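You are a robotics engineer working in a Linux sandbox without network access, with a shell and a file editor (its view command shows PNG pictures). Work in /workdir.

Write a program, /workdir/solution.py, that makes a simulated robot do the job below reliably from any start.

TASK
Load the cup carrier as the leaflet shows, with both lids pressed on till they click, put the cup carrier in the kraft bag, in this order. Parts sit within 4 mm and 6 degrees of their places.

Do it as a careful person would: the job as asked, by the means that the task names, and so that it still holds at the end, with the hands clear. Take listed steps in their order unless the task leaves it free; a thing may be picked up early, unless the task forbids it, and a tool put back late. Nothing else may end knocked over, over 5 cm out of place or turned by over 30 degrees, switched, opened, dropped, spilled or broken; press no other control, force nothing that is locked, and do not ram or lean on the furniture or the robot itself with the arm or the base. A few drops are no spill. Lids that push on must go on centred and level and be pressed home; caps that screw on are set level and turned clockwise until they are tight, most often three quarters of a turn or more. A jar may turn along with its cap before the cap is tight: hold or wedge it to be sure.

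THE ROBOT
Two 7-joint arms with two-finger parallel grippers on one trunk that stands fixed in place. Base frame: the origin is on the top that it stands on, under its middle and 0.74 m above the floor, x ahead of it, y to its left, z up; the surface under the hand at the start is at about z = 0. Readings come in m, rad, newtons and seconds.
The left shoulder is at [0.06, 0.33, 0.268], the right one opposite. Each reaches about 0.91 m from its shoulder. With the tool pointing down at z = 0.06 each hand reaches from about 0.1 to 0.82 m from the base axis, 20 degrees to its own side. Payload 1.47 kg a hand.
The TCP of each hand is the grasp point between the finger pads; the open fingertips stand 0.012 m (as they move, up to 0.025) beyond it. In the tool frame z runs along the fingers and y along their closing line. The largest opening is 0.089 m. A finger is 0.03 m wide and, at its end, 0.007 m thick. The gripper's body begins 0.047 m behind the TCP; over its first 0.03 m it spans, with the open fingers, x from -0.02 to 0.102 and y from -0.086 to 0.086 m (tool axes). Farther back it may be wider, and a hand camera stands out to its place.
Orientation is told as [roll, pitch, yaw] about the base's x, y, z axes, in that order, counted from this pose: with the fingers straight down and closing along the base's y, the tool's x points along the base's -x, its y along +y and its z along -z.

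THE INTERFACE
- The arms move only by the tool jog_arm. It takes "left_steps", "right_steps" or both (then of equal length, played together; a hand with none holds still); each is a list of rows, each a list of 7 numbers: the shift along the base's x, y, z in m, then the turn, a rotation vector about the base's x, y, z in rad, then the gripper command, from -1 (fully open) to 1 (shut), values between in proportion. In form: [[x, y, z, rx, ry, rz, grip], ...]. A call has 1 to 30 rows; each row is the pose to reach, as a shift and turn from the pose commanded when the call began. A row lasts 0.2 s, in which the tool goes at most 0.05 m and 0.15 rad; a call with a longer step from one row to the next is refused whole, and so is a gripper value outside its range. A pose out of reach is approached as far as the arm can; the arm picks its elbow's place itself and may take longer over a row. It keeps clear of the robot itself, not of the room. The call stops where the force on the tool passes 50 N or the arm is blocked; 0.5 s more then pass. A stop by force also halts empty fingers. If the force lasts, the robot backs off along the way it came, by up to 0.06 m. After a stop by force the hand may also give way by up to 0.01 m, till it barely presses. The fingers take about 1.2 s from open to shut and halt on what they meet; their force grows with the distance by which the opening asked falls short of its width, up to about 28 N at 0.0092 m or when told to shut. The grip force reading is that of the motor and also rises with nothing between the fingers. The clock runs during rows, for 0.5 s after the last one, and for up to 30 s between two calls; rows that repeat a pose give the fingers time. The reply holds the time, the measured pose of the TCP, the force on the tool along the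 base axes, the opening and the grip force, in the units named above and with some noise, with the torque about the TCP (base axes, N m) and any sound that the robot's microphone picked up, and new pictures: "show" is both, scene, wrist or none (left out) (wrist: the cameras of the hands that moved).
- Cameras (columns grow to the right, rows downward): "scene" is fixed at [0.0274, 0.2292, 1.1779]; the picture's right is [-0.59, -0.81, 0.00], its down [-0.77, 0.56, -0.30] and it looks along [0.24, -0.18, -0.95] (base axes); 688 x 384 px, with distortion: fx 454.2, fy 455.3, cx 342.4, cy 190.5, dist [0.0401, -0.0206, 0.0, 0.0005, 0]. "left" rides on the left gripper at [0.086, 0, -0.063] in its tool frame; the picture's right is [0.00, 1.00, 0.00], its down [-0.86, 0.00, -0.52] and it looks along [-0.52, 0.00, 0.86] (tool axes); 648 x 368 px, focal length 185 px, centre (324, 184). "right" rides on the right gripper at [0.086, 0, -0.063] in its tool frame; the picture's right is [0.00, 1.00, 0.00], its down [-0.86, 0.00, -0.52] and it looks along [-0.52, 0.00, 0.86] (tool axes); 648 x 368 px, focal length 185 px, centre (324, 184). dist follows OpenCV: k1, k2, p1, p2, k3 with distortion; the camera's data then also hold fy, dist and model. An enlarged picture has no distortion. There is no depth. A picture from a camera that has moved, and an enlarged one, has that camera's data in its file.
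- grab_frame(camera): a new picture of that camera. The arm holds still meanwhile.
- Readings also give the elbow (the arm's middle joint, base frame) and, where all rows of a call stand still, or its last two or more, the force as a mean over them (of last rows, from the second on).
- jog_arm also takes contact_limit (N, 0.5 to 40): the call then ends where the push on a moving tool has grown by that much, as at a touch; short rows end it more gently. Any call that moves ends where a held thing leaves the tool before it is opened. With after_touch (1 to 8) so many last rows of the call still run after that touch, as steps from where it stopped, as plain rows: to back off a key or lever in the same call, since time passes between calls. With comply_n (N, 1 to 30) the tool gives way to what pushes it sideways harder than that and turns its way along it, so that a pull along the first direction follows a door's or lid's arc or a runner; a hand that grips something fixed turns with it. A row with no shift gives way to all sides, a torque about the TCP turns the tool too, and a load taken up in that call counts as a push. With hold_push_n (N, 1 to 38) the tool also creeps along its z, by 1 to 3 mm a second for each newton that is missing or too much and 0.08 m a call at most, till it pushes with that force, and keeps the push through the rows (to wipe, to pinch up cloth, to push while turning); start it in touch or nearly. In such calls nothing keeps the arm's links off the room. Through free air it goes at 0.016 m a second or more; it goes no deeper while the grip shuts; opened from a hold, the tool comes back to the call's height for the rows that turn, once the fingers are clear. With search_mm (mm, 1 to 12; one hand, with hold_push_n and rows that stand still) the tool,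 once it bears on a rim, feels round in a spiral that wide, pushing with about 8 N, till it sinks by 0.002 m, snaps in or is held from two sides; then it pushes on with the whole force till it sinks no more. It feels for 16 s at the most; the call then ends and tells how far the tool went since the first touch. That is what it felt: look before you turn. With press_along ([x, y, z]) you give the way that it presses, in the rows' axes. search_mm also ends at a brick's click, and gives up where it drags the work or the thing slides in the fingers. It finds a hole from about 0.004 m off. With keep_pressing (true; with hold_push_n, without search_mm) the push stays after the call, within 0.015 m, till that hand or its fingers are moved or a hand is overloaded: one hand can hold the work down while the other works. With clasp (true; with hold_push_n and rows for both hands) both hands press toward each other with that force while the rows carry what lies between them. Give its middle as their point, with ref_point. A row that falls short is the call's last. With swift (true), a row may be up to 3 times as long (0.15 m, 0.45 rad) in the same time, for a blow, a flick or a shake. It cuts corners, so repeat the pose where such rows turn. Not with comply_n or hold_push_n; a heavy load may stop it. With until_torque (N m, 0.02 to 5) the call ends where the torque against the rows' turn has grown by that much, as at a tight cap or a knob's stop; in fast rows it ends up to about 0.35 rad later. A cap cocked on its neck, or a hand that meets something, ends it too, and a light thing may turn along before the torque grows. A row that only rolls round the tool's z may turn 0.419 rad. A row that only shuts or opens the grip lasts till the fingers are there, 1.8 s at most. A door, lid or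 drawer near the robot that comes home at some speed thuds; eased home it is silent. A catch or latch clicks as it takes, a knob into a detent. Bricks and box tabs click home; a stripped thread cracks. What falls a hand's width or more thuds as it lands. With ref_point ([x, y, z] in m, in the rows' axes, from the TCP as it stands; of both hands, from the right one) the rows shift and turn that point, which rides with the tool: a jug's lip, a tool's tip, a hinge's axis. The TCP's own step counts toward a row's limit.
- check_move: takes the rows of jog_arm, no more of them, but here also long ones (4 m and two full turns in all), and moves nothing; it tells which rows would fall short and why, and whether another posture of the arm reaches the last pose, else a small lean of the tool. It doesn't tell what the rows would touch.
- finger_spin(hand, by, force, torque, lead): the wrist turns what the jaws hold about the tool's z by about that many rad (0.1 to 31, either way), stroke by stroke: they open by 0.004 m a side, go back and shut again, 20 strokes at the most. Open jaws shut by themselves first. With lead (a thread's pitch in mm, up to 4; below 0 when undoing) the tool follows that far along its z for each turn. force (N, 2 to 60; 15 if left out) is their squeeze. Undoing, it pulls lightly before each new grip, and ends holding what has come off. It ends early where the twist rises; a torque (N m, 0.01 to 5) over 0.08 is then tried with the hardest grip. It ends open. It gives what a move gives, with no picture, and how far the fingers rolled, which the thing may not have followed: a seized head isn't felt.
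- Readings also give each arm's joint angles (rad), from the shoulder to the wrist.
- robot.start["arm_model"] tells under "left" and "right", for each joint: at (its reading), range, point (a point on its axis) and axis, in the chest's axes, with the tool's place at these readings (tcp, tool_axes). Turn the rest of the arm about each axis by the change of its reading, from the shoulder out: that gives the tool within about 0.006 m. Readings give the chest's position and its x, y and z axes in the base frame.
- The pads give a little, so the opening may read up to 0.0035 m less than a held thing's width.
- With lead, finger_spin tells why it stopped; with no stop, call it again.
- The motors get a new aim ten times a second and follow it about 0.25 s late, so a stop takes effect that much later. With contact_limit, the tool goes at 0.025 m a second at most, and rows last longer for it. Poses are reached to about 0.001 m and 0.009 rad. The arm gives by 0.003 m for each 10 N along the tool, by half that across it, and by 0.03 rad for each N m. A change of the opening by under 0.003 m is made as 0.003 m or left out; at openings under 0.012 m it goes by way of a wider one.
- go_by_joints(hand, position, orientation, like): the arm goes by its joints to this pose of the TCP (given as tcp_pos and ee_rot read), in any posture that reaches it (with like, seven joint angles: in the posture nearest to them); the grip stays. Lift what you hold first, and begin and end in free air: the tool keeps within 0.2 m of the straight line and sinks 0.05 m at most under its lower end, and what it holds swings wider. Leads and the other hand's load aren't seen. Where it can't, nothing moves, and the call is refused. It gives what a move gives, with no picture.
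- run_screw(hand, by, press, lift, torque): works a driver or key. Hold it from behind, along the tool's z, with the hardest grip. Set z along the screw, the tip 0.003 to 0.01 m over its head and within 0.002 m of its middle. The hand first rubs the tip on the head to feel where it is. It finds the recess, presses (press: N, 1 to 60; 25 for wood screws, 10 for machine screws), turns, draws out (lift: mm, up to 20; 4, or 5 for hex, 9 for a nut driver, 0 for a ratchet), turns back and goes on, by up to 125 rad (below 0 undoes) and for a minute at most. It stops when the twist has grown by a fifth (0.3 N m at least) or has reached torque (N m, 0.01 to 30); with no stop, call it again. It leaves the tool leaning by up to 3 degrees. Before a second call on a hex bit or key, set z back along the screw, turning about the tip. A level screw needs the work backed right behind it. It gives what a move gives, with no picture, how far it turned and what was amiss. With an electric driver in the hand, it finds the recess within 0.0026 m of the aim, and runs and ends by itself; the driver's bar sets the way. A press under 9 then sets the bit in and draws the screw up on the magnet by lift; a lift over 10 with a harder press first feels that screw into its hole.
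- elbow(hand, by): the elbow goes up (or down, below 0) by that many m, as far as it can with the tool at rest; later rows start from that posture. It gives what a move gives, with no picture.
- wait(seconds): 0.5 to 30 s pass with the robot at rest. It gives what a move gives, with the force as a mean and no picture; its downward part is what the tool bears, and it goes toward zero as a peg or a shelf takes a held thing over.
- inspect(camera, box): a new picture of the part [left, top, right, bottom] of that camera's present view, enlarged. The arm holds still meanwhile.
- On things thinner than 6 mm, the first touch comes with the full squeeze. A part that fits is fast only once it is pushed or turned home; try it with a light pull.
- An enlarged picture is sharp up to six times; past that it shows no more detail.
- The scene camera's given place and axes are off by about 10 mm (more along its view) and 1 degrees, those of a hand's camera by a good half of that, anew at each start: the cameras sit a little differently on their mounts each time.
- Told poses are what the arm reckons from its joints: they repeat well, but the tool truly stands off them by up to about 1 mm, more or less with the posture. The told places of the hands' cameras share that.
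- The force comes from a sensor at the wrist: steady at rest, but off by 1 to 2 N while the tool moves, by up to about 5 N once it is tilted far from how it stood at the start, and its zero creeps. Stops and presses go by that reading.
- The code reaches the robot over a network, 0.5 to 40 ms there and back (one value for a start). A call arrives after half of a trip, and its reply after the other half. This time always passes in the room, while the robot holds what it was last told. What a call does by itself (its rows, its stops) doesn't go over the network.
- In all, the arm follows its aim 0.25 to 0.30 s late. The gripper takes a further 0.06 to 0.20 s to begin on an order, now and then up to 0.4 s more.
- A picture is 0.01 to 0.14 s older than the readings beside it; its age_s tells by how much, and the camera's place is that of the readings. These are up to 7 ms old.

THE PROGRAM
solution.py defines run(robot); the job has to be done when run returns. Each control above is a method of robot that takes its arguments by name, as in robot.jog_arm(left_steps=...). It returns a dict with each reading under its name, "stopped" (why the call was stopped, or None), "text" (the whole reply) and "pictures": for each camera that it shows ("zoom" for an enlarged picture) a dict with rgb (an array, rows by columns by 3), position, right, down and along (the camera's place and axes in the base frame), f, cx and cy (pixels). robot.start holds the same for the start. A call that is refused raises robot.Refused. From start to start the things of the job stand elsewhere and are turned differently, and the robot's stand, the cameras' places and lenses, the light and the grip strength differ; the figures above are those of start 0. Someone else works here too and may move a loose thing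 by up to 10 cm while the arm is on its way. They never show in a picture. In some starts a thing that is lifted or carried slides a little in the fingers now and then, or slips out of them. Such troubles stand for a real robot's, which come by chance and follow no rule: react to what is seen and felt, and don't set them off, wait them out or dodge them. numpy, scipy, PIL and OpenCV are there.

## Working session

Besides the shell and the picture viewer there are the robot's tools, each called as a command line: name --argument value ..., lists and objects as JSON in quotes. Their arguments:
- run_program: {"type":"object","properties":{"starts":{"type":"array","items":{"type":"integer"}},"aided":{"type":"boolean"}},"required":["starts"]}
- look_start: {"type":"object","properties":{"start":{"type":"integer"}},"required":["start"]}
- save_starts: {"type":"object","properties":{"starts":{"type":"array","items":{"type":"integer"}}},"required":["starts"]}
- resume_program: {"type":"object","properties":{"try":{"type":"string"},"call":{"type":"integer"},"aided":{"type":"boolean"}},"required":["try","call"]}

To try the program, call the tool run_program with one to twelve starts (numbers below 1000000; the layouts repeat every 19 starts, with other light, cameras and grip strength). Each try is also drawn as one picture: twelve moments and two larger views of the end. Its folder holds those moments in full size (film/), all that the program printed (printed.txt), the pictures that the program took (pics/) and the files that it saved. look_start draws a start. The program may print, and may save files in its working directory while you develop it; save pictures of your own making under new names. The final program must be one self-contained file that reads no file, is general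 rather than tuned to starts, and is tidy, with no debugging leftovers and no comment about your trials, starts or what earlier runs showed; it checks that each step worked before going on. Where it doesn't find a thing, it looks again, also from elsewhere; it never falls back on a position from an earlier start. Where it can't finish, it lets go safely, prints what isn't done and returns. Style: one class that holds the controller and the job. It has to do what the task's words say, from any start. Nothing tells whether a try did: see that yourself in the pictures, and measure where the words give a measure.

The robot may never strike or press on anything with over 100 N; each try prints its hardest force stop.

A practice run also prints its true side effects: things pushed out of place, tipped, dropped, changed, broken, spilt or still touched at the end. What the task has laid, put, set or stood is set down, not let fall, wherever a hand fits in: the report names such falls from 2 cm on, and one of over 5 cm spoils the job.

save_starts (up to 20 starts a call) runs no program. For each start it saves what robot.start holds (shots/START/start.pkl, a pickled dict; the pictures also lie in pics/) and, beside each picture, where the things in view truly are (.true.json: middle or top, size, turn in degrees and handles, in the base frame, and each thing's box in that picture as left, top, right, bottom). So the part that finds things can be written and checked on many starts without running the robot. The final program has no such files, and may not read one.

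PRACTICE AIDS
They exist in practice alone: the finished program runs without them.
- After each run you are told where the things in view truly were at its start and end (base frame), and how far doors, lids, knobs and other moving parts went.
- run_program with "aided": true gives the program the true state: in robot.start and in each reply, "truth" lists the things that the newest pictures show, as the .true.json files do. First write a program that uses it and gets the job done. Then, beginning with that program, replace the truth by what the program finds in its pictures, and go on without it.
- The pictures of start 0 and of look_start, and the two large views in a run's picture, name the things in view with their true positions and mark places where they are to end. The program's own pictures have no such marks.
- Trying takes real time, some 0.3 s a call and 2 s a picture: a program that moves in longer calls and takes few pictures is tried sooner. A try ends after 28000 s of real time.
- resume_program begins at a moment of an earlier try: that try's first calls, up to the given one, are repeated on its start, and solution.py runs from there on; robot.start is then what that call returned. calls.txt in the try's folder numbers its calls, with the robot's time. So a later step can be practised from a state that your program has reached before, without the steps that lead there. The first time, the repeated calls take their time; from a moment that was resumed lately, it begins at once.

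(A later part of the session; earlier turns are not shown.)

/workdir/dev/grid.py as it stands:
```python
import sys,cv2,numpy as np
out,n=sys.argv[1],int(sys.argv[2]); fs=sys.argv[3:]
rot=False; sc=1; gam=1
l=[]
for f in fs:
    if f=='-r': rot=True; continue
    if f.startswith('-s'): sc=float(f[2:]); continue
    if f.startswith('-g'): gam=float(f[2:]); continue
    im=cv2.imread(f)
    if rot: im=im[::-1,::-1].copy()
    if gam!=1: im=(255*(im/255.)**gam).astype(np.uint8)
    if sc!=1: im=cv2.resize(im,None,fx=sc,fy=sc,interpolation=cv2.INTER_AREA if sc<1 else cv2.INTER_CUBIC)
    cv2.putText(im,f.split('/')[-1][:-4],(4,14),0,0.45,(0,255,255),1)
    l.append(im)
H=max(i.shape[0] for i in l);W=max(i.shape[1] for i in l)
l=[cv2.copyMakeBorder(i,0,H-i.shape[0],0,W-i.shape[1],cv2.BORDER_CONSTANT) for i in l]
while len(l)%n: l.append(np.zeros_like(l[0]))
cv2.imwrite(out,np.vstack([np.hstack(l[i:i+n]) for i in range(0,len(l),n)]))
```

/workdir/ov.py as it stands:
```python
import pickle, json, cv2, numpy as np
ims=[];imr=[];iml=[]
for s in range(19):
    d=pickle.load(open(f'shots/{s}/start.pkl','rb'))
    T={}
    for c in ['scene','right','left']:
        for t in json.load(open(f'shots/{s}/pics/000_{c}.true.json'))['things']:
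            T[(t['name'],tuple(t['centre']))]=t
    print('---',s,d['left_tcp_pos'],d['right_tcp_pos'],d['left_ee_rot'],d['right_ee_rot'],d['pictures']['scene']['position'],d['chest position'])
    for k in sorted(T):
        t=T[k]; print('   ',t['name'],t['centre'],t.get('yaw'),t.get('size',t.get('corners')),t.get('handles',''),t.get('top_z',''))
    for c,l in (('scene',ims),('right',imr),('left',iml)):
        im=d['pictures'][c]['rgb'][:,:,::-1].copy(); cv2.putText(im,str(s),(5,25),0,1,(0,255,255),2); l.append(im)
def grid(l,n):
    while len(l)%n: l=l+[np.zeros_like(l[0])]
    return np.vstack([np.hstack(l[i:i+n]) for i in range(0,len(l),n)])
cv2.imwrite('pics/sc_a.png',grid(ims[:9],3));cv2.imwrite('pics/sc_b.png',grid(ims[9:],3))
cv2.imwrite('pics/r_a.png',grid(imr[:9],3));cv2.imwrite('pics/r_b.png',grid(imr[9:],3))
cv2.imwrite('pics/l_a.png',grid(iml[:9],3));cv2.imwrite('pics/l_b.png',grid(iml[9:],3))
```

```bash
cd /workdir && python3 ov.py | cut -c1-130 | head -150; cat dev/e5.py; ls runs/007_start5 runs/006_start5 runs/004_start5; cat runs/007_start5/printed.txt | head -120
```

```text
--- 0 [0.3441, 0.1874, 0.4853] [0.3076, -0.09, 0.528] [0.0, 0.0, 0.002] [0.0, -0.002, 0.0] [0.0274 0.2292 1.1779] [0.0001, 0.0001,
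    black tea cup [0.265, 0.016, 0.058] -67.0 [0.06, 0.06, 0.115]  
    cup carrier [0.266, -0.155, 0.089] -19.0 [0.194, 0.114, 0.177] [[0.262, -0.167, 0.164]] 
    green tea cup [0.176, 0.116, 0.058] 2.0 [0.06, 0.06, 0.115]  
    kraft bag [0.259, -0.41, 0.075] None [[0.165, -0.28, 0.027], [0.165, -0.54, 0.0], [0.345, -0.54, 0.0], [0.345, -0.28, 0.0]]  0
    napkin bundle [0.289, 0.238, 0.05] -164.0 [0.05, 0.014, 0.09]  
    paper-wrapped straw [0.361, 0.258, 0.08] -74.0 [0.01, 0.01, 0.15]  
    paper-wrapped straw [0.409, 0.272, 0.08] -74.0 [0.01, 0.01, 0.15]  
    sip lid [0.007, 0.131, 0.01] -161.0 [0.065, 0.065, 0.02]  
    sip lid [0.406, 0.027, 0.01] -129.0 [0.065, 0.065, 0.02]  
    syrup vial [0.171, 0.26, 0.035] -115.0 [0.022, 0.022, 0.07]  
    syrup vial [0.437, 0.349, 0.035] 159.0 [0.022, 0.022, 0.07]  
--- 1 [0.4618, 0.02, 0.5067] [0.242, -0.3072, 0.5747] [-0.004, -0.003, 0.002] [0.004, 0.0, 0.0] [-0.0647 -0.0089  1.2203] [0.0, 0.
    black tea cup [0.352, -0.047, 0.058] 69.0 [0.06, 0.06, 0.115]  
    cup carrier [0.315, -0.249, 0.089] -103.0 [0.194, 0.114, 0.177] [[0.303, -0.246, 0.164]] 
    green tea cup [0.244, 0.286, 0.058] -59.0 [0.06, 0.06, 0.115]  
    kraft bag [0.259, -0.51, 0.075] None [[0.165, -0.38, 0.027], [0.165, -0.64, 0.0], [0.345, -0.64, 0.0], [0.345, -0.38, 0.0]]  0
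    napkin bundle [0.298, 0.101, 0.05] -174.0 [0.05, 0.014, 0.09]  
    paper-wrapped straw [0.373, 0.109, 0.08] -84.0 [0.01, 0.01, 0.15]  
    paper-wrapped straw [0.423, 0.115, 0.08] -84.0 [0.01, 0.01, 0.15]  
    sip lid [0.075, -0.171, 0.01] 110.0 [0.065, 0.065, 0.02]  
    sip lid [0.24, -0.079, 0.01] 123.0 [0.065, 0.065, 0.02]  
    syrup vial [0.094, 0.166, 0.035] -49.0 [0.022, 0.022, 0.07]  
    syrup vial [0.365, 0.191, 0.035] -105.0 [0.022, 0.022, 0.07]  
--- 2 [0.0661, 0.6234, 0.5642] [0.3185, 0.0362, 0.4549] [0.0, 0.002, 0.0] [0.0, 0.0, 0.0] [-0.0933  0.0263  0.7761] [-0.0, -0.0002
    black tea cup [0.358, 0.468, 0.058] -86.0 [0.06, 0.06, 0.115]  
    cup carrier [0.355, 0.156, 0.089] 92.0 [0.194, 0.114, 0.177] [[0.368, 0.156, 0.164]] 
    green tea cup [0.271, 0.47, 0.058] -2.0 [0.06, 0.06, 0.115]  
    kraft bag [0.259, -0.11, 0.075] None [[0.165, 0.02, 0.027], [0.165, -0.24, 0.0], [0.345, -0.24, 0.0], [0.345, 0.02, 0.0]]  0.2
    napkin bundle [0.078, 0.503, 0.05] 153.0 [0.05, 0.014, 0.09]  
    paper-wrapped straw [0.145, 0.469, 0.08] -117.0 [0.01, 0.01, 0.15]  
    paper-wrapped straw [0.19, 0.447, 0.08] -117.0 [0.01, 0.01, 0.15]  
    sip lid [0.146, 0.244, 0.01] 157.0 [0.065, 0.065, 0.02]  
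    sip lid [0.236, 0.059, 0.01] -91.0 [0.065, 0.065, 0.02]  
    syrup vial [0.083, 0.692, 0.035] 158.0 [0.022, 0.022, 0.07]  
    syrup vial [0.149, 0.658, 0.035] 158.0 [0.022, 0.022, 0.07]  
--- 3 [0.0653, 0.6237, 0.5384] [0.3204, 0.0026, 0.4548] [0.0, 0.0, 0.001] [-0.002, 0.0, 0.0] [-0.1989  1.5339  0.5728] [0.0002, 0.
    black tea cup [0.408, 0.359, 0.058] -55.0 [0.06, 0.06, 0.115]  
    cup carrier [0.237, 0.211, 0.089] 16.0 [0.194, 0.114, 0.177] [[0.24, 0.198, 0.164]] 
    green tea cup [0.302, 0.668, 0.058] -52.0 [0.06, 0.06, 0.115]  
    kraft bag [0.259, -0.11, 0.075] None [[0.165, 0.02, 0.027], [0.165, -0.24, 0.0], [0.345, -0.24, 0.0], [0.345, 0.02, 0.0]]  0.2
    napkin bundle [0.249, 0.464, 0.05] -149.0 [0.05, 0.014, 0.09]  
    paper-wrapped straw [0.314, 0.503, 0.08] -59.0 [0.01, 0.01, 0.15]  
    paper-wrapped straw [0.356, 0.529, 0.08] -59.0 [0.01, 0.01, 0.15]  
    sip lid [0.077, 0.682, 0.01] 15.0 [0.065, 0.065, 0.02]  
    sip lid [0.177, 0.356, 0.01] -164.0 [0.065, 0.065, 0.02]  
    syrup vial [0.078, 0.554, 0.035] 159.0 [0.022, 0.022, 0.07]  
    syrup vial [0.129, 0.588, 0.035] 80.0 [0.022, 0.022, 0.07]  
--- 4 [0.382, 0.085, 0.4551] [0.3271, -0.3309, 0.4909] [0.0, 0.0, 0.0] [0.0, -0.004, -0.003] [ 0.6184 -0.8554  0.5742] [0.0, -0.00
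    black tea cup [0.064, -0.073, 0.058] -42.0 [0.06, 0.06, 0.115]  
    cup carrier [0.37, -0.136, 0.089] 51.0 [0.194, 0.114, 0.177] [[0.38, -0.144, 0.164]] 
    green tea cup [0.211, -0.102, 0.058] -24.0 [0.06, 0.06, 0.115]  
    kraft bag [0.473, -0.319, 0.075] None [[0.315, -0.293, 0.027], [0.498, -0.477, 0.0], [0.626, -0.35, 0.0], [0.442, -0.166, 0.0]
    leaflet [0.415, 0.233, 0.133] -43.0 [0.42, 0.193, 0.265]  
    napkin bundle [-0.064, 0.109, 0.05] -150.0 [0.05, 0.014, 0.09]  
    paper-wrapped straw [0.0, 0.147, 0.08] -60.0 [0.01, 0.01, 0.15]  
    paper-wrapped straw [0.043, 0.172, 0.08] -60.0 [0.01, 0.01, 0.15]  
    sip lid [0.158, 0.19, 0.01] -42.0 [0.065, 0.065, 0.02]  
    sip lid [0.292, -0.006, 0.01] -129.0 [0.065, 0.065, 0.02]  
    syrup vial [0.12, 0.086, 0.035] 19.0 [0.022, 0.022, 0.07]  
    syrup vial [0.24, 0.066, 0.035] -78.0 [0.022, 0.022, 0.07]  
--- 5 [0.2813, 0.1536, 0.5535] [0.2995, -0.1146, 0.5321] [0.0, 0.0, 0.0] [0.0, 0.0, 0.0] [-0.1163  0.0854  1.1787] [0.0, -0.0002, 
    black tea cup [0.41, 0.303, 0.058] -78.0 [0.06, 0.06, 0.115]  
    cup carrier [0.347, -0.093, 0.089] -12.0 [0.194, 0.114, 0.177] [[0.344, -0.106, 0.164]] 
    green tea cup [0.205, 0.323, 0.058] -161.0 [0.06, 0.06, 0.115]  
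    kraft bag [0.259, -0.41, 0.075] None [[0.165, -0.28, 0.027], [0.165, -0.54, 0.0], [0.345, -0.54, 0.0], [0.345, -0.28, 0.0]]  0
    napkin bundle [0.19, 0.202, 0.05] 176.0 [0.05, 0.014, 0.09]  
    paper-wrapped straw [0.265, 0.196, 0.08] -94.0 [0.01, 0.01, 0.15]  
    paper-wrapped straw [0.315, 0.193, 0.08] -94.0 [0.01, 0.01, 0.15]  
    sip lid [0.2, 0.069, 0.01] 85.0 [0.065, 0.065, 0.02]  
    sip lid [0.335, 0.081, 0.01] -120.0 [0.065, 0.065, 0.02]  
    syrup vial [0.111, 0.11, 0.035] -77.0 [0.022, 0.022, 0.07]  
    syrup vial [0.353, 0.426, 0.035] 5.0 [0.022, 0.022, 0.07]  
--- 6 [0.2746, 0.2786, 0.5694] [0.3171, -0.0405, 0.5241] [0.0, 0.0, -0.002] [0.0, 0.0, -0.002] [-0.0694  0.8858  0.634 ] [0.0001, 
    black tea cup [0.285, 0.233, 0.058] -123.0 [0.06, 0.06, 0.115]  
    cup carrier [0.322, -0.068, 0.089] 141.0 [0.194, 0.114, 0.177] [[0.33, -0.058, 0.164]] 
    green tea cup [0.388, 0.15, 0.058] -106.0 [0.06, 0.06, 0.115]  
    kraft bag [0.259, -0.31, 0.075] None [[0.165, -0.18, 0.027], [0.165, -0.44, 0.0], [0.345, -0.44, 0.0], [0.345, -0.18, 0.0]]  0
    napkin bundle [0.205, 0.335, 0.05] 180.0 [0.05, 0.014, 0.09]  
    paper-wrapped straw [0.28, 0.335, 0.08] -90.0 [0.01, 0.01, 0.15]  
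    paper-wrapped straw [0.33, 0.335, 0.08] -90.0 [0.01, 0.01, 0.15]  
    sip lid [0.032, 0.184, 0.01] -131.0 [0.065, 0.065, 0.02]  
    sip lid [0.401, 0.264, 0.01] -3.0 [0.065, 0.065, 0.02]  
    syrup vial [0.179, 0.235, 0.035] 143.0 [0.022, 0.022, 0.07]  
    syrup vial [0.328, 0.443, 0.035] -121.0 [0.022, 0.022, 0.07]  
--- 7 [0.069, 0.731, 0.4787] [0.3188, 0.036, 0.4553] [0.0, 0.0, -0.005] [0.002, 0.0, 0.0] [-0.7675  1.6308  0.7397] [0.0001, -0.0,
    black tea cup [0.367, 0.243, 0.058] 180.0 [0.06, 0.06, 0.115]  
    cup carrier [0.211, 0.048, 0.089] -129.0 [0.194, 0.114, 0.177] [[0.201, 0.056, 0.164]] 
    green tea cup [0.335, 0.329, 0.058] 35.0 [0.06, 0.06, 0.115]  
    kraft bag [0.259, -0.21, 0.075] None [[0.165, -0.08, 0.027], [0.165, -0.34, 0.0], [0.345, -0.34, 0.0], [0.345, -0.08, 0.0]]  0
    napkin bundle [0.26, 0.437, 0.05] -174.0 [0.05, 0.014, 0.09]  
    paper-wrapped straw [0.334, 0.445, 0.08] -84.0 [0.01, 0.01, 0.15]  
    paper-wrapped straw [0.384, 0.45, 0.08] -84.0 [0.01, 0.01, 0.15]  
    sip lid [0.071, 0.512, 0.01] -144.0 [0.065, 0.065, 0.02]  
    sip lid [0.196, 0.258, 0.01] 57.0 [0.065, 0.065, 0.02]  
    syrup vial [0.172, 0.553, 0.035] 86.0 [0.022, 0.022, 0.07]  
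    syrup vial [0.181, 0.488, 0.035] -119.0 [0.022, 0.022, 0.07]  
--- 8 [0.5317, 0.0482, 0.455] [0.2561, -0.1925, 0.5592] [0.0, 0.0, -0.002] [0.0, 0.0, 0.0] [ 0.1079 -0.9348  0.665 ] [0.0, -0.0, 0
    black tea cup [0.21, 0.291, 0.058] 32.0 [0.06, 0.06, 0.115]  
    cup carrier [0.325, -0.205, 0.089] -54.0 [0.194, 0.114, 0.177] [[0.314, -0.213, 0.164]] 
    green tea cup [0.306, -0.016, 0.058] 8.0 [0.06, 0.06, 0.115]  
    kraft bag [0.259, -0.46, 0.075] None [[0.165, -0.33, 0.027], [0.165, -0.59, 0.0], [0.345, -0.59, 0.0], [0.345, -0.33, 0.0]]  0
    leaflet [0.597, -0.086, 0.133] -87.0 [0.42, 0.193, 0.265]  
    napkin bundle [0.15, 0.197, 0.05] 168.0 [0.05, 0.014, 0.09]  
    paper-wrapped straw [0.223, 0.181, 0.08] -102.0 [0.01, 0.01, 0.15]  
    paper-wrapped straw [0.272, 0.17, 0.08] -102.0 [0.01, 0.01, 0.15]  
    sip lid [0.164, -0.001, 0.01] 160.0 [0.065, 0.065, 0.02]  
    sip lid [0.29, 0.079, 0.01] -62.0 [0.065, 0.065, 0.02]  
    syrup vial [0.415, 0.124, 0.035] 33.0 [0.022, 0.022, 0.07]  
    syrup vial [0.416, 0.217, 0.035] 80.0 [0.022, 0.022, 0.07]  
--- 9 [0.2911, 0.1331, 0.5598] [0.3016, -0.1085, 0.5629] [0.0, 0.002, -0.002] [0.0, 0.0, 0.0] [-0.0945 -0.0169  0.7728] [0.0001, 0
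    black tea cup [0.13, 0.096, 0.058] 106.0 [0.06, 0.06, 0.115]  
    cup carrier [0.32, -0.163, 0.089] -18.0 [0.194, 0.114, 0.177] [[0.316, -0.176, 0.164]] 
    green tea cup [0.272, 0.108, 0.058] 107.0 [0.06, 0.06, 0.115]  
    kraft bag [0.259, -0.41, 0.075] None [[0.165, -0.28, 0.027], [0.165, -0.54, 0.0], [0.345, -0.54, 0.0], [0.345, -0.28, 0.0]]  0
    napkin bundle [0.192, 0.228, 0.05] -180.0 [0.05, 0.014, 0.09]  
    paper-wrapped straw [0.267, 0.228, 0.08] -90.0 [0.01, 0.01, 0.15]  
    paper-wrapped straw [0.317, 0.228, 0.08] -90.0 [0.01, 0.01, 0.15]  
    sip lid [0.027, 0.226, 0.01] 107.0 [0.065, 0.065, 0.02]  
    sip lid [0.352, 0.336, 0.01] -130.0 [0.065, 0.065, 0.02]  
    syrup vial [0.466, 0.288, 0.035] -145.0 [0.022, 0.022, 0.07]  
    syrup vial [0.485, 0.233, 0.035] -135.0 [0.022, 0.022, 0.07]  
--- 10 [0.374, 0.1141, 0.4917] [0.2727, -0.1684, 0.5847] [0.0, 0.002, 0.0] [0.0, 0.0, 0.0] [-0.0879 -0.0228  0.7798] [-0.0002, 0.0
    black tea cup [0.345, -0.001, 0.058] 6.0 [0.06, 0.06, 0.115]  
    cup carrier [0.189, -0.148, 0.089] 74.0 [0.194, 0.114, 0.177] [[0.202, -0.152, 0.164]] 
    green tea cup [0.413, 0.236, 0.058] 28.0 [0.06, 0.06, 0.115]  
    kraft bag [0.259, -0.41, 0.075] None [[0.165, -0.28, 0.027], [0.165, -0.54, 0.0], [0.345, -0.54, 0.0], [0.345, -0.28, 0.0]]  0
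    napkin bundle [0.168, 0.238, 0.05] -175.0 [0.05, 0.014, 0.09]  
    paper-wrapped straw [0.243, 0.245, 0.08] -85.0 [0.01, 0.01, 0.15]  
    paper-wrapped straw [0.293, 0.249, 0.08] -85.0 [0.01, 0.01, 0.15]  
    sip lid [0.326, 0.11, 0.01] 15.0 [0.065, 0.065, 0.02]  
    sip lid [0.396, 0.383, 0.01] -28.0 [0.065, 0.065, 0.02]  
    syrup vial [0.106, 0.05, 0.035] 164.0 [0.022, 0.022, 0.07]  
    syrup vial [0.166, 0.313, 0.035] 154.0 [0.022, 0.022, 0.07]  
--- 11 [0.2704, 0.3753, 0.5058] [0.3857, 0.0684, 0.4548] [0.002, 0.0, -0.002] [0.0, 0.0, 0.0] [-0.0343 -0.0021  1.2038] [0.0003, -
    black tea cup [0.245, 0.263, 0.058] 172.0 [0.06, 0.06, 0.115]  
    cup carrier [0.228, 0.077, 0.089] -47.0 [0.194, 0.114, 0.177] [[0.219, 0.068, 0.164]] 
    green tea cup [0.373, 0.624, 0.058] -21.0 [0.06, 0.06, 0.115]  
    kraft bag [0.259, -0.21, 0.075] None [[0.165, -0.08, 0.027], [0.165, -0.34, 0.0], [0.345, -0.34, 0.0], [0.345, -0.08, 0.0]]  0
    napkin bundle [0.231, 0.458, 0.05] 162.0 [0.05, 0.014, 0.09]  
    paper-wrapped straw [0.302, 0.435, 0.08] -108.0 [0.01, 0.01, 0.15]  
    paper-wrapped straw [0.35, 0.42, 0.08] -108.0 [0.01, 0.01, 0.15]  
    sip lid [0.347, 0.337, 0.01] -175.0 [0.065, 0.065, 0.02]  
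    sip lid [0.352, 0.246, 0.01] 175.0 [0.065, 0.065, 0.02]  
    syrup vial [0.437, 0.378, 0.035] -9.0 [0.022, 0.022, 0.07]  
--- 12 [0.3204, 0.004, 0.5196] [0.2107, -0.2412, 0.5819] [0.0, 0.0, 0.0] [0.002, 0.0, 0.0] [ 0.2175 -1.0279  0.6609] [0.0002, 0.00
    black tea cup [0.278, -0.087, 0.058] -111.0 [0.06, 0.06, 0.115]  
    cup carrier [0.287, -0.255, 0.089] 128.0 [0.194, 0.114, 0.177] [[0.297, -0.247, 0.164]] 
    green tea cup [-0.014, 0.202, 0.058] -95.0 [0.06, 0.06, 0.115]  
    kraft bag [0.259, -0.51, 0.075] None [[0.165, -0.38, 0.027], [0.165, -0.64, 0.0], [0.345, -0.64, 0.0], [0.345, -0.38, 0.0]]  0
def run(robot):
    b=B2(robot)
    T={}
    for t in robot.start['truth']: T.setdefault(t['name'],[]).append(t)
    c=T['cup carrier'][0]; cy=np.radians(c['yaw']); C=np.array(c['centre'])*[1,1,0]
    def car(x,y,z): return C+Rot.from_euler('z',cy).apply([x,y,z])
    def rep(h,tag):
        r=b.last; extra=[l for l in r['text'].split('\n') if not l.startswith(('left_','right_','chest','time')) and 'joints allow' not in l]
        print('##',tag,'p',r[h+'_tcp_pos'],'F',r[h+'_contact_force'],r.get(h+'_mean force'),'T',r[h+'_ft_torque'],'w',r[h+'_grip_width'],r[h+'_gripper_force'],r['stopped'],extra)
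    def grip(h,w):
        b.g[h]=float(np.clip(1-2*w/0.089,-1,1)); b.last=robot.jog_arm(**{h+'_steps':[[0,0,0,0,0,0,b.g[h]]]*3}); rep(h,'grip %.3f'%w)
    def tr(name):
        r=robot.grab_frame(camera='scene'); print([ (t['centre'],t['yaw'],t['tilt'],t['foot_top_z']) for t in r['truth'] if name in t['name']])
    def move(h,name,src,dst,zg,Rs,Rd,wopen,wgrip,lim=5,over=0.006,after=None):
        src=np.array(src,float);up=np.array([0,0,1.])
        grip(h,wopen); b.goj(h,[*src[:2],0.33],Rs); b.go(h,[*src[:2],zg+0.05]); b.shot(h,name+'_a'); b.go(h,[*src[:2],zg],contact_limit=8);rep(h,'down')
        grip(h,wgrip); b.go(h,[*src[:2],0.33]); b.last=robot.wait(seconds=0.5); rep(h,'lifted'); b.shot(h,name+'_b')
        b.goj(h,[*dst[:2],0.33],Rd); z=zg-src[2]+dst[2]
        b.go(h,[*dst[:2],z+0.06]); b.shot(h,name+'_c'); tr(name)
        b.go(h,[*dst[:2],z-over],contact_limit=lim); rep(h,'set expected z %.4f'%z); b.last=robot.wait(seconds=0.5); rep(h,'wait')
        if after: after(h)
        grip(h,wopen); p=b.cmd[h][0]; b.go(h,[*p[:2],0.25]);b.shot(h,name+'_d'); b.go(h,[*p[:2],0.33]); tr(name)
    grip('right',0); b.goj('right',[0.243,-0.41,0.36],rot(1.57)); b.go('right',[0.243,-0.41,0.22],contact_limit=3); rep('right','bag handle'); b.shot('right','bagh'); b.go('right',[0.243,-0.41,0.4])
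    b.goj('right',[0.2,-0.55,0.5],rot(0))
    move('left','vial',[0.353,0.426,0],car(0.049,0.036,0.004),0.075,rot(-0.5),rot(cy+3.14-0.3),0.04,0.012)
    move('left','napkin',[0.19,0.202,0.005],car(0,0.036,0.004),0.097,rot(np.radians(176+90),-0.3),rot(cy-1.5708,-0.3),0.066,0.044)
    move('left','black',[0.41,0.303,0],car(-0.0515,-0.0175,0.004),0.108,rot(-1),rot(cy-0.15),0.085,0.048,lim=8,over=0.01)
    def press(h):
        for f in (10,15,20,25,30):
            b.last=robot.jog_arm(left_steps=[[0,0,0,0,0,0,b.g[h]]]*5,hold_push_n=f); rep(h,'press %d'%f); b.cmd[h]=b.pose(h)
            if 'click' in b.last['text']: break
    move('left','lid',[0.335,0.081,0],car(-0.0515,-0.0175,0.114),0.028,rot(-1),rot(cy-0.15),0.08,0.044,lim=5,over=0.008,after=press)
    move('left','straw',[0.315,0.193,0.005],car(-0.08,0.036,0.004),0.155,rot(3.0),rot(cy-0.8),0.026,0.002)
    b.save()
runs/004_start5:
calls.txt
film
film.png
l0.png
l1.png
l2.png
l3.png
l4.png
l5.png
l6.png
l7.png
log.pkl
lz0.png
lz1.png
lz2.png
lz3.png
lz4.png
lz5.png
lz6.png
lz7.png
pics
printed.txt
< truncated lines 208-290 >
...png
lid0.png
lid1.png
log.pkl
pics
pole0.png
pole2.png
polez0.png
polez2.png
printed.txt
sc0.png
sc1.png
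sc2.png
sc3.png
sc4.png
solution.py
stand0.png
stand1.png
vial0.png
vial1.png

runs/007_start5:
bagh.png
black_a.png
black_b.png
black_c.png
black_d.png
calls.txt
film
film.png
lid_a.png
lid_b.png
lid_c.png
lid_d.png
log.pkl
napkin_a.png
napkin_b.png
napkin_c.png
napkin_d.png
pics
printed.txt
solution.py
straw_a.png
straw_b.png
straw_c.png
straw_d.png
vial_a.png
vial_b.png
vial_c.png
vial_d.png
## grip 0.000 p [0.2997, -0.1146, 0.5321] F [0.0, -0.1, 0.2] [0.02, 0.03, 0.04] T [0.01, 0.0, 0.0] w 0.0 23.0 None []
right [ 0.243 -0.41   0.36 ] q [-0.272, -0.941, -0.072, 2.372, -0.054, 1.71, 1.25] dq 0.02 None
right go [ 0.243 -0.41   0.22 ] err [-0.0002  0.0002  0.0003] [ 0.003 -0.     0.001] q [-0.286, -1.051, -0.099, 2.819, -0.086, 1.374, 1.251] t 14.5
## bag handle p [0.2428, -0.4098, 0.2203] F [-0.2, 0.0, 0.1] None T [0.01, -0.02, 0.0] w 0.0 22.4 None []
right go [ 0.243 -0.41   0.4  ] err [-0.0003  0.0002  0.0002] [ 0.003 -0.     0.001] q [-0.269, -0.887, -0.068, 2.227, -0.051, 1.799, 1.248] t 16.1
right [ 0.2  -0.55  0.5 ] q [-1.016, -0.541, 0.007, 1.728, 0.003, 1.948, 2.131] dq 0.01 None
## grip 0.040 p [0.2813, 0.1536, 0.5535] F [0.0, 0.0, 0.0] [0.0, 0.05, 0.0] T [0.0, 0.0, 0.0] w 0.0403 0.0 None []
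left [0.353 0.426 0.33 ] q [-0.365, -0.581, 0.035, 2.274, 0.021, 1.45, 2.299] dq 0.02 None
left go [0.353 0.426 0.125] err [0.0001 0.0003 0.    ] [-0.0018  0.001   0.004 ] q [-0.356, -0.396, 0.04, 2.749, 0.023, 0.791, 2.309] t 29.7
left go [0.353 0.426 0.075] err [ 0.0001 -0.0001 -0.0002] [0.    0.    0.002] q [-0.361, -0.248, 0.047, 2.806, 0.023, 0.583, 2.311] t 32.3
## down p [0.3531, 0.4259, 0.0748] F [0.0, 0.2, 0.3] None T [-0.02, -0.01, 0.01] w 0.0403 0.0 None []
## grip 0.012 p [0.3531, 0.4259, 0.0747] F [-0.1, 0.2, 0.2] [-0.04, 0.19, 0.23] T [-0.03, -0.01, 0.01] w 0.0216 23.7 None []
left go [0.353 0.426 0.33 ] err [-0.0006 -0.0001 -0.0002] [-0.001  -0.0018  0.002 ] q [-0.354, -0.585, 0.026, 2.278, 0.016, 1.447, 2.311] t 35.8
## lifted p [0.3525, 0.4259, 0.3299] F [0.1, 0.1, -0.4] [0.04, 0.06, -0.25] T [-0.01, 0.01, 0.01] w 0.0216 22.9 None []
left [ 0.4024 -0.068   0.33  ] q [0.829, 0.166, 0.035, 1.545, -0.005, 1.435, 0.358] dq 0.04 None
left go [ 0.4024 -0.068   0.139 ] err [0.0001 0.0003 0.0005] [ 0.0027  0.0008 -0.0026] q [0.874, 0.279, -0.016, 1.951, 0.005, 0.913, 0.342] t 42.5
[([0.402, -0.067, 0.097], -176.0, 0, [0.062, 0.133]), ([0.111, 0.11, 0.035], -77.0, 0, [0.0, 0.07])]
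STOP stopped in row 2 (left hand): the force on the tool changed by as much as was asked; the commanded pose now lies on the row's line, as far along as the tool got
left go [ 0.4024 -0.068   0.073 ] err [ 0.0002 -0.0005  0.0162] [ 0.0037  0.0025 -0.0026] q [0.867, 0.365, -0.007, 1.991, 0.003, 0.791, 0.344] t 45.5
## set expected z 0.0790 p [0.4026, -0.0685, 0.0892] F [-0.2, 0.6, 0.9] None T [-0.02, -0.01, 0.01] w 0.0216 23.3 stopped in row 2 (left hand): the force on the tool changed by as much as was asked; the commanded pose now lies on the row's line, as far along as the tool got ["stopped in row 2 (left hand): the force on the tool changed by as much as was asked; the commanded pose now lies on the row's line, as far along as the tool got"]
## wait p [0.4027, -0.0686, 0.0892] F [-0.2, 0.3, 0.7] [-0.26, 0.41, 0.75] T [-0.01, -0.02, 0.01] w 0.0216 22.7 None []
## grip 0.040 p [0.4021, -0.0682, 0.0892] F [-0.2, 0.1, 0.3] [-0.21, 0.11, 0.36] T [-0.02, -0.04, 0.01] w 0.0396 0.0 None []
left go [ 0.4026 -0.0685  0.25  ] err [-0.0004  0.0016 -0.0002] [-0.001  -0.0017 -0.    ] q [0.852, 0.171, 0.009, 1.768, -0.002, 1.206, 0.347] t 49.4
left go [ 0.4026 -0.0685  0.33  ] err [-0.0007  0.001  -0.0003] [-0.0047 -0.0042  0.001 ] q [0.843, 0.157, 0.019, 1.559, -0.003, 1.422, 0.351] t 50.4
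[([0.402, -0.067, 0.047], -176.0, 0, [0.012, 0.082]), ([0.111, 0.11, 0.035], -77.0, 0, [0.0, 0.07])]
## grip 0.066 p [0.4019, -0.0677, 0.3299] F [0.0, 0.1, 0.2] [-0.04, 0.05, 0.16] T [-0.01, 0.01, 0.0] w 0.0655 0.1 None []
left [0.19  0.202 0.33 ] q [0.293, -1.204, 0.035, 2.595, 0.326, 1.669, 1.854] dq 0.01 None
left go [0.19  0.202 0.147] err [ 0.0004  0.0006 -0.0007] [ 0.002  -0.0001 -0.0014] q [0.255, -1.415, 0.199, 3.161, 0.501, 1.349, 1.693] t 57.3
left go [0.19  0.202 0.097] err [0.     0.0005 0.043 ] [-0.0002 -0.0029  0.0015] q [0.084, -1.468, 0.389, 3.163, 0.691, 1.449, 1.541] t 58.1
## down p [0.19, 0.2025, 0.14] F [-0.2, 0.1, 0.2] None T [-0.01, -0.03, 0.01] w 0.0655 0.1 None ["left hand out of reach, approached as far as the arm can: row 1 (row 1: the arm would meet the robot's body; short by 0.018 m and 0.0 rad)"]
## grip 0.044 p [0.19, 0.2026, 0.1399] F [-0.3, 0.0, 0.1] [-0.17, 0.07, 0.14] T [0.01, -0.04, 0.02] w 0.0437 0.1 None []
left go [0.19  0.202 0.33 ] err [0.0002 0.0003 0.0427] [-0.0003 -0.0048  0.0021] q [-0.061, -1.154, 0.145, 2.424, 0.452, 1.855, 1.63] t 61.6
## lifted p [0.1901, 0.2022, 0.3722] F [-0.3, 0.0, 0.4] [-0.29, 0.06, 0.47] T [0.02, -0.04, 0.01] w 0.0437 0.0 None []
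left [ 0.3545 -0.0578  0.33  ] q [0.827, -0.12, -0.012, 1.944, 0.267, 1.155, 2.089] dq 0.03 None
left go [ 0.3545 -0.0578  0.156 ] err [ 0. -0.  0.] [-0.001   0.0002  0.0002] q [0.82, 0.044, 0.026, 2.271, 0.386, 0.682, 1.925] t 67.0
[([0.19, 0.202, 0.05], 176.0, 0, [0.005, 0.095])]
left go [ 0.3545 -0.0578  0.09  ] err [-0.0003  0.0002 -0.0001] [-0.0024 -0.0015  0.0008] q [0.813, 0.18, 0.054, 2.318, 0.482, 0.506, 1.82] t 70.3
## set expected z 0.0960 p [0.3542, -0.0576, 0.0899] F [0.0, 0.0, 0.5] None T [0.03, 0.01, 0.0] w 0.0437 0.0 None []
## wait p [0.3542, -0.0576, 0.0902] F [0.1, -0.1, 0.5] [0.06, -0.02, 0.48] T [0.03, 0.01, 0.0] w 0.0437 0.1 None []
## grip 0.066 p [0.3542, -0.0576, 0.0902] F [-0.3, 0.1, 0.5] [-0.19, 0.05, 0.53] T [0.02, 0.01, 0.0] w 0.0655 0.0 None []
left go [ 0.3545 -0.0578  0.25  ] err [-0.0003 -0.0001  0.0007] [-0.0027 -0.0033  0.0024] q [0.791, -0.086, 0.035, 2.133, 0.307, 0.935, 2.026] t 74.2
left go [ 0.3545 -0.0578  0.33  ] err [ 0.      0.0006 -0.0004] [-0.0004 -0.0019  0.0018] q [0.771, -0.124, 0.04, 1.948, 0.274, 1.155, 2.084] t 75.2
[([0.19, 0.202, 0.05], 176.0, 0, [0.005, 0.095])]
## grip 0.085 p [0.3545, -0.0571, 0.3302] F [0.1, 0.1, 0.0] [0.02, 0.06, 0.01] T [0.0, 0.01, -0.01] w 0.0845 0.0 None []
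left [0.41  0.303 0.33 ] q [0.037, -0.433, 0.03, 2.168, 0.016, 1.407, 2.197] dq 0.03 None
left go [0.41  0.303 0.158] err [-0.0002 -0.0005 -0.0005] [-0.0033  0.0015 -0.005 ] q [0.021, -0.304, 0.056, 2.567, 0.026, 0.881, 2.194] t 81.8
left go [0.41  0.303 0.108] err [ 0.     -0.0008  0.0002] [-0.0036  0.0001 -0.005 ] q [0.016, -0.197, 0.063, 2.634, 0.024, 0.705, 2.196] t 84.3
## down p [0.41, 0.3022, 0.1082] F [-0.2, -0.1, 0.3] None T [0.02, -0.03, 0.0] w 0.0845 0.0 None []
## grip 0.048 p [0.41, 0.3022, 0.1083] F [-0.4, 0.0, 0.6] [-0.25, 0.09, 0.41] T [0.0, -0.01, 0.01] w 0.0588 27.6 None []
left go [0.41  0.303 0.33 ] err [-0.0003 -0.0005 -0.0008] [-0.0033  0.0014  0.004 ] q [0.031, -0.435, 0.037, 2.171, 0.019, 1.407, 2.206] t 87.9
## lifted p [0.4102, 0.3024, 0.3298] F [0.0, 0.0, -2.3] [-0.04, -0.05, -2.34] T [0.0, -0.01, 0.0] w 0.0588 28.4 None []
left [ 0.293  -0.0994  0.33  ] q [0.829, 0.035, 0.248, 1.709, -0.009, 1.4, -2.421] dq 0.25 None
left go [ 0.293  -0.0994  0.172 ] err [-0.0001  0.0001  0.0002] [0.0007 0.0019 0.0024] q [0.819, 0.126, 0.264, 2.061, -0.04, 0.96, -2.396] t 98.1
[([0.292, -0.098, 0.122], -42.0, 0, [0.064, 0.179])]
STOP stopped in row 2 (left hand): the force on the tool changed by as much as was asked; the commanded pose now lies on the row's line, as far along as the tool got
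left go [ 0.293  -0.0994  0.102 ] err [-0.0003  0.0004  0.0183] [0.     0.     0.0024] q [0.817, 0.206, 0.265, 2.124, -0.073, 0.82, -2.372] t 101.2
## set expected z 0.1120 p [0.2927, -0.099, 0.1203] F [0.2, -0.3, -1.8] None T [0.02, -0.02, 0.0] w 0.0588 28.5 stopped in row 2 (left hand): the force on the tool changed by as much as was asked; the commanded pose now lies on the row's line, as far along as the tool got ["stopped in row 2 (left hand): the force on the tool changed by as much as was asked; the commanded pose now lies on the row's line, as far along as the tool got"]
## wait p [0.2928, -0.0991, 0.1203] F [0.0, -0.2, -2.2] [0.1, -0.21, -2.06] T [0.04, -0.01, 0.0] w 0.0588 27.2 None []
## grip 0.085 p [0.2928, -0.0991, 0.1202] F [-0.3, -0.2, 0.3] [-0.19, -0.19, -0.09] T [0.04, -0.05, 0.01] w 0.0852 0.1 None []
left go [ 0.2927 -0.099   0.25  ] err [ 0.0002 -0.0001 -0.0009] [0.0007 0.0019 0.    ] q [0.789, 0.051, 0.29, 1.922, -0.016, 1.173, -2.416] t 105.1
left go [ 0.2927 -0.099   0.33  ] err [ 0.0004  0.0003 -0.0006] [0.0007 0.0019 0.    ] q [0.782, 0.033, 0.297, 1.714, -0.009, 1.398, -2.419] t 106.1
[([0.292, -0.099, 0.069], -42.0, 0, [0.012, 0.127])]
## grip 0.080 p [0.293, -0.0991, 0.3299] F [-0.3, 0.0, 0.1] [-0.24, -0.12, 0.15] T [0.01, -0.05, 0.01] w 0.0799 0.1 None []
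left [0.335 0.081 0.33 ] q [0.602, -0.367, 0.11, 2.11, 0.037, 1.396, 2.84] dq 0.08 None
left go [0.335 0.081 0.078] err [-0.0001  0.0007  0.    ] [ 0.0044  0.0005 -0.    ] q [0.592, -0.051, 0.145, 2.59, 0.009, 0.606, 2.871] t 117.0
left go [0.335 0.081 0.028] err [ 0.0002  0.0001 -0.0001] [ 0.0028 -0.0006 -0.    ] q [0.59, 0.105, 0.14, 2.609, -0.042, 0.429, 2.908] t 119.6
## down p [0.3352, 0.0811, 0.0279] F [0.1, -0.2, 0.3] None T [0.02, 0.01, 0.01] w 0.0799 0.1 None []
## grip 0.044 p [0.3361, 0.0805, 0.0303] F [-0.4, 0.7, 5.5] [-0.37, 0.44, 3.91] T [-0.03, 0.05, -0.02] w 0.0523 20.8 None []
left go [0.335 0.081 0.33 ] err [-0.0009  0.0006 -0.0008] [ 0.0044  0.0005 -0.    ] q [0.606, -0.37, 0.108, 2.115, 0.037, 1.396, 2.841] t 123.3
## lifted p [0.3353, 0.0816, 0.3301] F [-0.1, 0.0, 0.1] [0.01, -0.06, 0.11] T [-0.01, -0.01, 0.01] w 0.0523 21.2 None []
left [ 0.293  -0.0994  0.33  ] q [0.958, 0.035, 0.117, 1.707, -0.002, 1.403, -2.421] dq 0.12 None
left go [ 0.293  -0.0994  0.202 ] err [0.0003 0.     0.0002] [ 0.0007  0.0019 -0.0016] q [0.941, 0.089, 0.136, 2.012, -0.012, 1.044, -2.423] t 133.2
[([0.2, 0.069, 0.01], 85.0, 0, [0.0, 0.02]), ([0.293, -0.099, 0.18], -84.0, 0, [0.17, 0.19])]
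STOP stopped in row 2 (left hand): the force on the tool changed by as much as was asked; the commanded pose now lies on the row's line, as far along as the tool got
left go [ 0.293  -0.0994  0.134 ] err [ 0.0001 -0.0004  0.0214] [ 0.0011  0.0028 -0.0036] q [1.031, 0.148, 0.044, 2.08, -0.005, 0.916, -2.428] t 136.1
## set expected z 0.1420 p [0.2931, -0.0998, 0.1554] F [-0.6, 0.3, 0.7] None T [-0.02, 0.0, 0.01] w 0.0523 20.0 stopped in row 2 (left hand): the force on the tool changed by as much as was asked; the commanded pose now lies on the row's line, as far along as the tool got ["stopped in row 2 (left hand): the force on the tool changed by as much as was asked; the commanded pose now lies on the row's line, as far along as the tool got"]
## wait p [0.293, -0.0998, 0.1554] F [-0.4, 0.2, 0.4] [-0.49, 0.23, 0.46] T [-0.01, -0.01, 0.01] w 0.0523 20.2 None []
## press 10 p [0.2939, -0.1008, 0.1552] F [-1.3, 1.9, 9.5] [-1.5, 1.74, 8.62] T [0.13, 0.03, 0.02] w 0.0523 20.2 None []
## press 15 p [0.2943, -0.1016, 0.1552] F [-1.5, 2.6, 13.9] [-1.72, 2.81, 13.82] T [0.12, 0.0, 0.02] w 0.0523 20.2 None []
## press 20 p [0.2951, -0.1022, 0.154] F [-1.4, 3.3, 18.9] [-1.71, 3.28, 18.29] T [0.23, 0.01, 0.02] w 0.0523 20.1 None ['heard: snap']
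## press 25 p [0.2951, -0.1033, 0.1536] F [-2.6, 4.7, 25.0] [-2.24, 4.42, 23.65] T [0.21, 0.02, -0.03] w 0.0523 20.9 None []
## press 30 p [0.2953, -0.1035, 0.1526] F [-2.7, 6.2, 29.8] [-2.92, 6.14, 28.72] T [0.37, 0.0, -0.01] w 0.0523 26.8 None []
## grip 0.080 p [0.2949, -0.103, 0.1529] F [0.1, -0.1, 0.2] [-0.03, -0.01, 0.31] T [0.02, 0.02, 0.01] w 0.0804 0.2 None []
left go [ 0.2953 -0.1035  0.25  ] err [-0.0023  0.0044 -0.0187] [0.0052 0.0109 0.    ] q [1.007, 0.058, 0.066, 1.965, -0.003, 1.115, -2.428] t 149.1
left go [ 0.2953 -0.1035  0.33  ] err [-0.0021  0.0046 -0.019 ] [0.0075 0.0143 0.002 ] q [0.995, 0.028, 0.079, 1.77, 0.0, 1.342, -2.429] t 150.1
[([0.2, 0.069, 0.01], 85.0, 0, [0.0, 0.02]), ([0.294, -0.102, 0.132], -84.0, 0, [0.122, 0.142])]
## grip 0.026 p [0.2932, -0.099, 0.3111] F [-0.1, 0.0, -0.1] [-0.16, -0.05, -0.09] T [0.0, -0.01, 0.01] w 0.0264 0.2 None []
left [0.315 0.193 0.33 ] q [0.445, -0.649, 0.031, 2.318, 0.023, 1.47, 0.321] dq 0.01 None
left go [0.315 0.193 0.205] err [-0.0002  0.0007  0.0001] [-0.002   0.0003 -0.004 ] q [0.438, -0.623, 0.047, 2.658, 0.033, 1.105, 0.316] t 158.1
left go [0.315 0.193 0.155] err [0.     0.0005 0.    ] [-0.0033 -0.0016 -0.004 ] q [0.436, -0.548, 0.054, 2.763, 0.038, 0.923, 0.312] t 160.7
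## down p [0.315, 0.1935, 0.155] F [-0.1, -0.1, 0.4] None T [0.01, -0.01, 0.0] w 0.0264 0.1 None []
## grip 0.002 p [0.3149, 0.1935, 0.155] F [-0.2, -0.1, 0.6] [-0.12, -0.11, 0.5] T [0.0, -0.02, 0.0] w 0.0101 19.7 None []
left go [0.315 0.193 0.33 ] err [-0.0004  0.0002 -0.0002] [-0.0024 -0.0027  0.004 ] q [0.445, -0.653, 0.033, 2.32, 0.021, 1.47, 0.332] t 163.9
## lifted p [0.3146, 0.1933, 0.3299] F [0.1, -0.1, 0.1] [0.08, -0.15, 0.07] T [0.01, 0.02, 0.0] w 0.0101 20.3 None []
left [ 0.2762 -0.0412  0.33  ] q [1.344, -0.176, -0.274, 1.932, -0.045, 1.379, -3.07] dq 0.03 None
left go [ 0.2762 -0.0412  0.214 ] err [0.0001 0.0007 0.    ] [ 0.0012  0.0019 -0.0026] q [1.463, -0.127, -0.407, 2.21, -0.056, 1.052, -3.067] t 171.7
[([0.276, -0.04, 0.139], 36.0, 0, [0.064, 0.214]), ([0.265, 0.197, 0.08], -94.0, 0, [0.005, 0.155]), ([0.24, 0.198, 0.02], 176.0, 0, [0.0, 0.04])]
STOP stopped in row 2 (left hand): the force on the tool changed by as much as was asked; the commanded pose now lies on the row's line, as far along as the tool got
left go [ 0.2762 -0.0412  0.148 ] err [0.0006 0.0003 0.014 ] [ 0.0016 -0.0025 -0.0016] q [1.843, -0.068, -0.792, 2.297, -0.066, 0.895, -3.058] t 174.7
## set expected z 0.1540 p [0.2768, -0.0409, 0.162] F [0.9, -0.5, 0.6] None T [0.05, -0.12, 0.0] w 0.0101 20.1 stopped in row 2 (left hand): the force on the tool changed by as much as was asked; the commanded pose now lies on the row's line, as far along as the tool got ["stopped in row 2 (left hand): the force on the tool changed by as much as was asked; the commanded pose now lies on the row's line, as far along as the tool got"]
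## wait p [0.2766, -0.0411, 0.162] F [-0.2, 0.0, 0.3] [0.0, -0.08, 0.59] T [0.02, -0.08, 0.01] w 0.0101 20.2 None []
## grip 0.026 p [0.2766, -0.0411, 0.162] F [-0.4, -0.1, 0.2] [-0.37, -0.01, 0.19] T [0.01, -0.06, 0.01] w 0.0257 0.0 None []
left go [ 0.2768 -0.0409  0.25  ] err [-0.0007 -0.0001  0.0001] [-0.0042 -0.0027 -0.002 ] q [1.81, -0.202, -0.714, 2.14, -0.148, 1.155, -2.988] t 178.3
left go [ 0.2768 -0.0409  0.33  ] err [-0.0011 -0.0002 -0.0005] [-0.0034 -0.0021 -0.002 ] q [1.794, -0.225, -0.665, 1.934, -0.145, 1.386, -2.985] t 179.3
[([0.278, -0.041, 0.087], 37.0, 0, [0.012, 0.162]), ([0.265, 0.197, 0.08], -94.0, 0, [0.005, 0.155]), ([0.24, 0.198, 0.02], 176.0, 0, [0.0, 0.04])]
```

View /workdir/pics/sc_a.png

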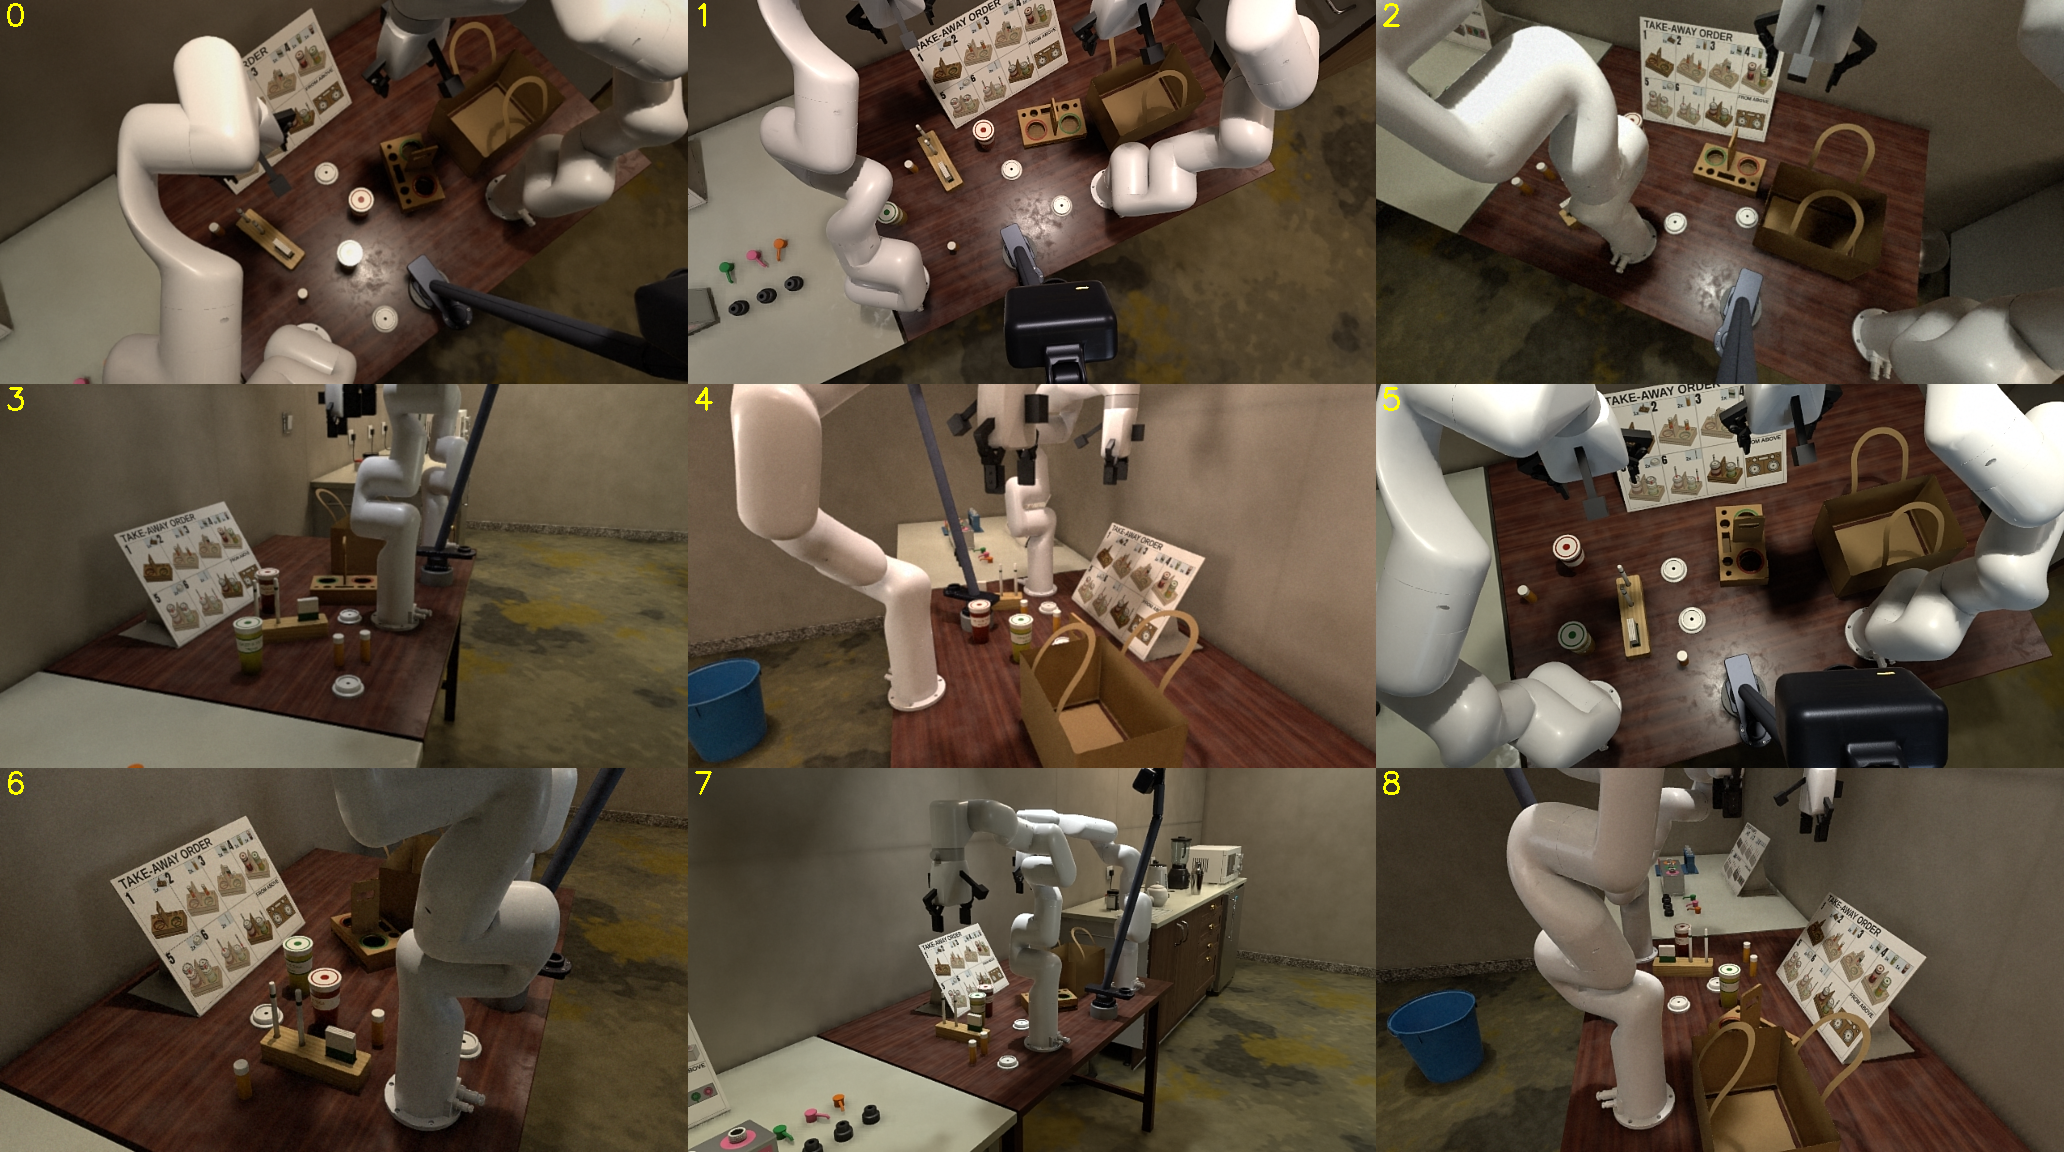

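```bash
cd /workdir && ls runs/006_start5 | tr '\n' ' '; python3 dev/grid.py pics/a.png 3 -g0.7 runs/007_start5/{vial_a,vial_b,vial_c,black_a,black_b,black_c,lid_a,lid_b,lid_c,straw_a,straw_b,straw_d}.png; python3 dev/grid.py pics/b.png 3 -g0.7 runs/006_start5/c[0-8].png
```

```text
bag0.png bag1.png bag2.png bag3.png bag4.png c0.png c0_0.png c0_1.png c0_2.png c0_3.png c1.png c1_0.png c1_1.png c1_2.png c1_3.png c2.png c2_0.png c2_1.png c2_2.png c2_3.png c3.png c3_0.png c3_1.png c3_2.png c3_3.png c4.png c4_0.png c4_1.png c4_2.png c4_3.png c5.png c5_0.png c5_1.png c5_2.png c5_3.png c6.png c6_0.png c6_1.png c6_2.png c6_3.png c7.png c7_0.png c7_1.png c7_2.png c7_3.png c8.png c8_0.png c8_1.png c8_2.png c8_3.png calls.txt car0.png car1.png car2.png car3.png car4.png cup0.png film film.png hand0.png hand1.png hand2.png hand3.png hand4.png lid0.png lid1.png log.pkl pics pole0.png pole2.png polez0.png polez2.png printed.txt sc0.png sc1.png sc2.png sc3.png sc4.png solution.py stand0.png stand1.png vial0.png vial1.png 
```

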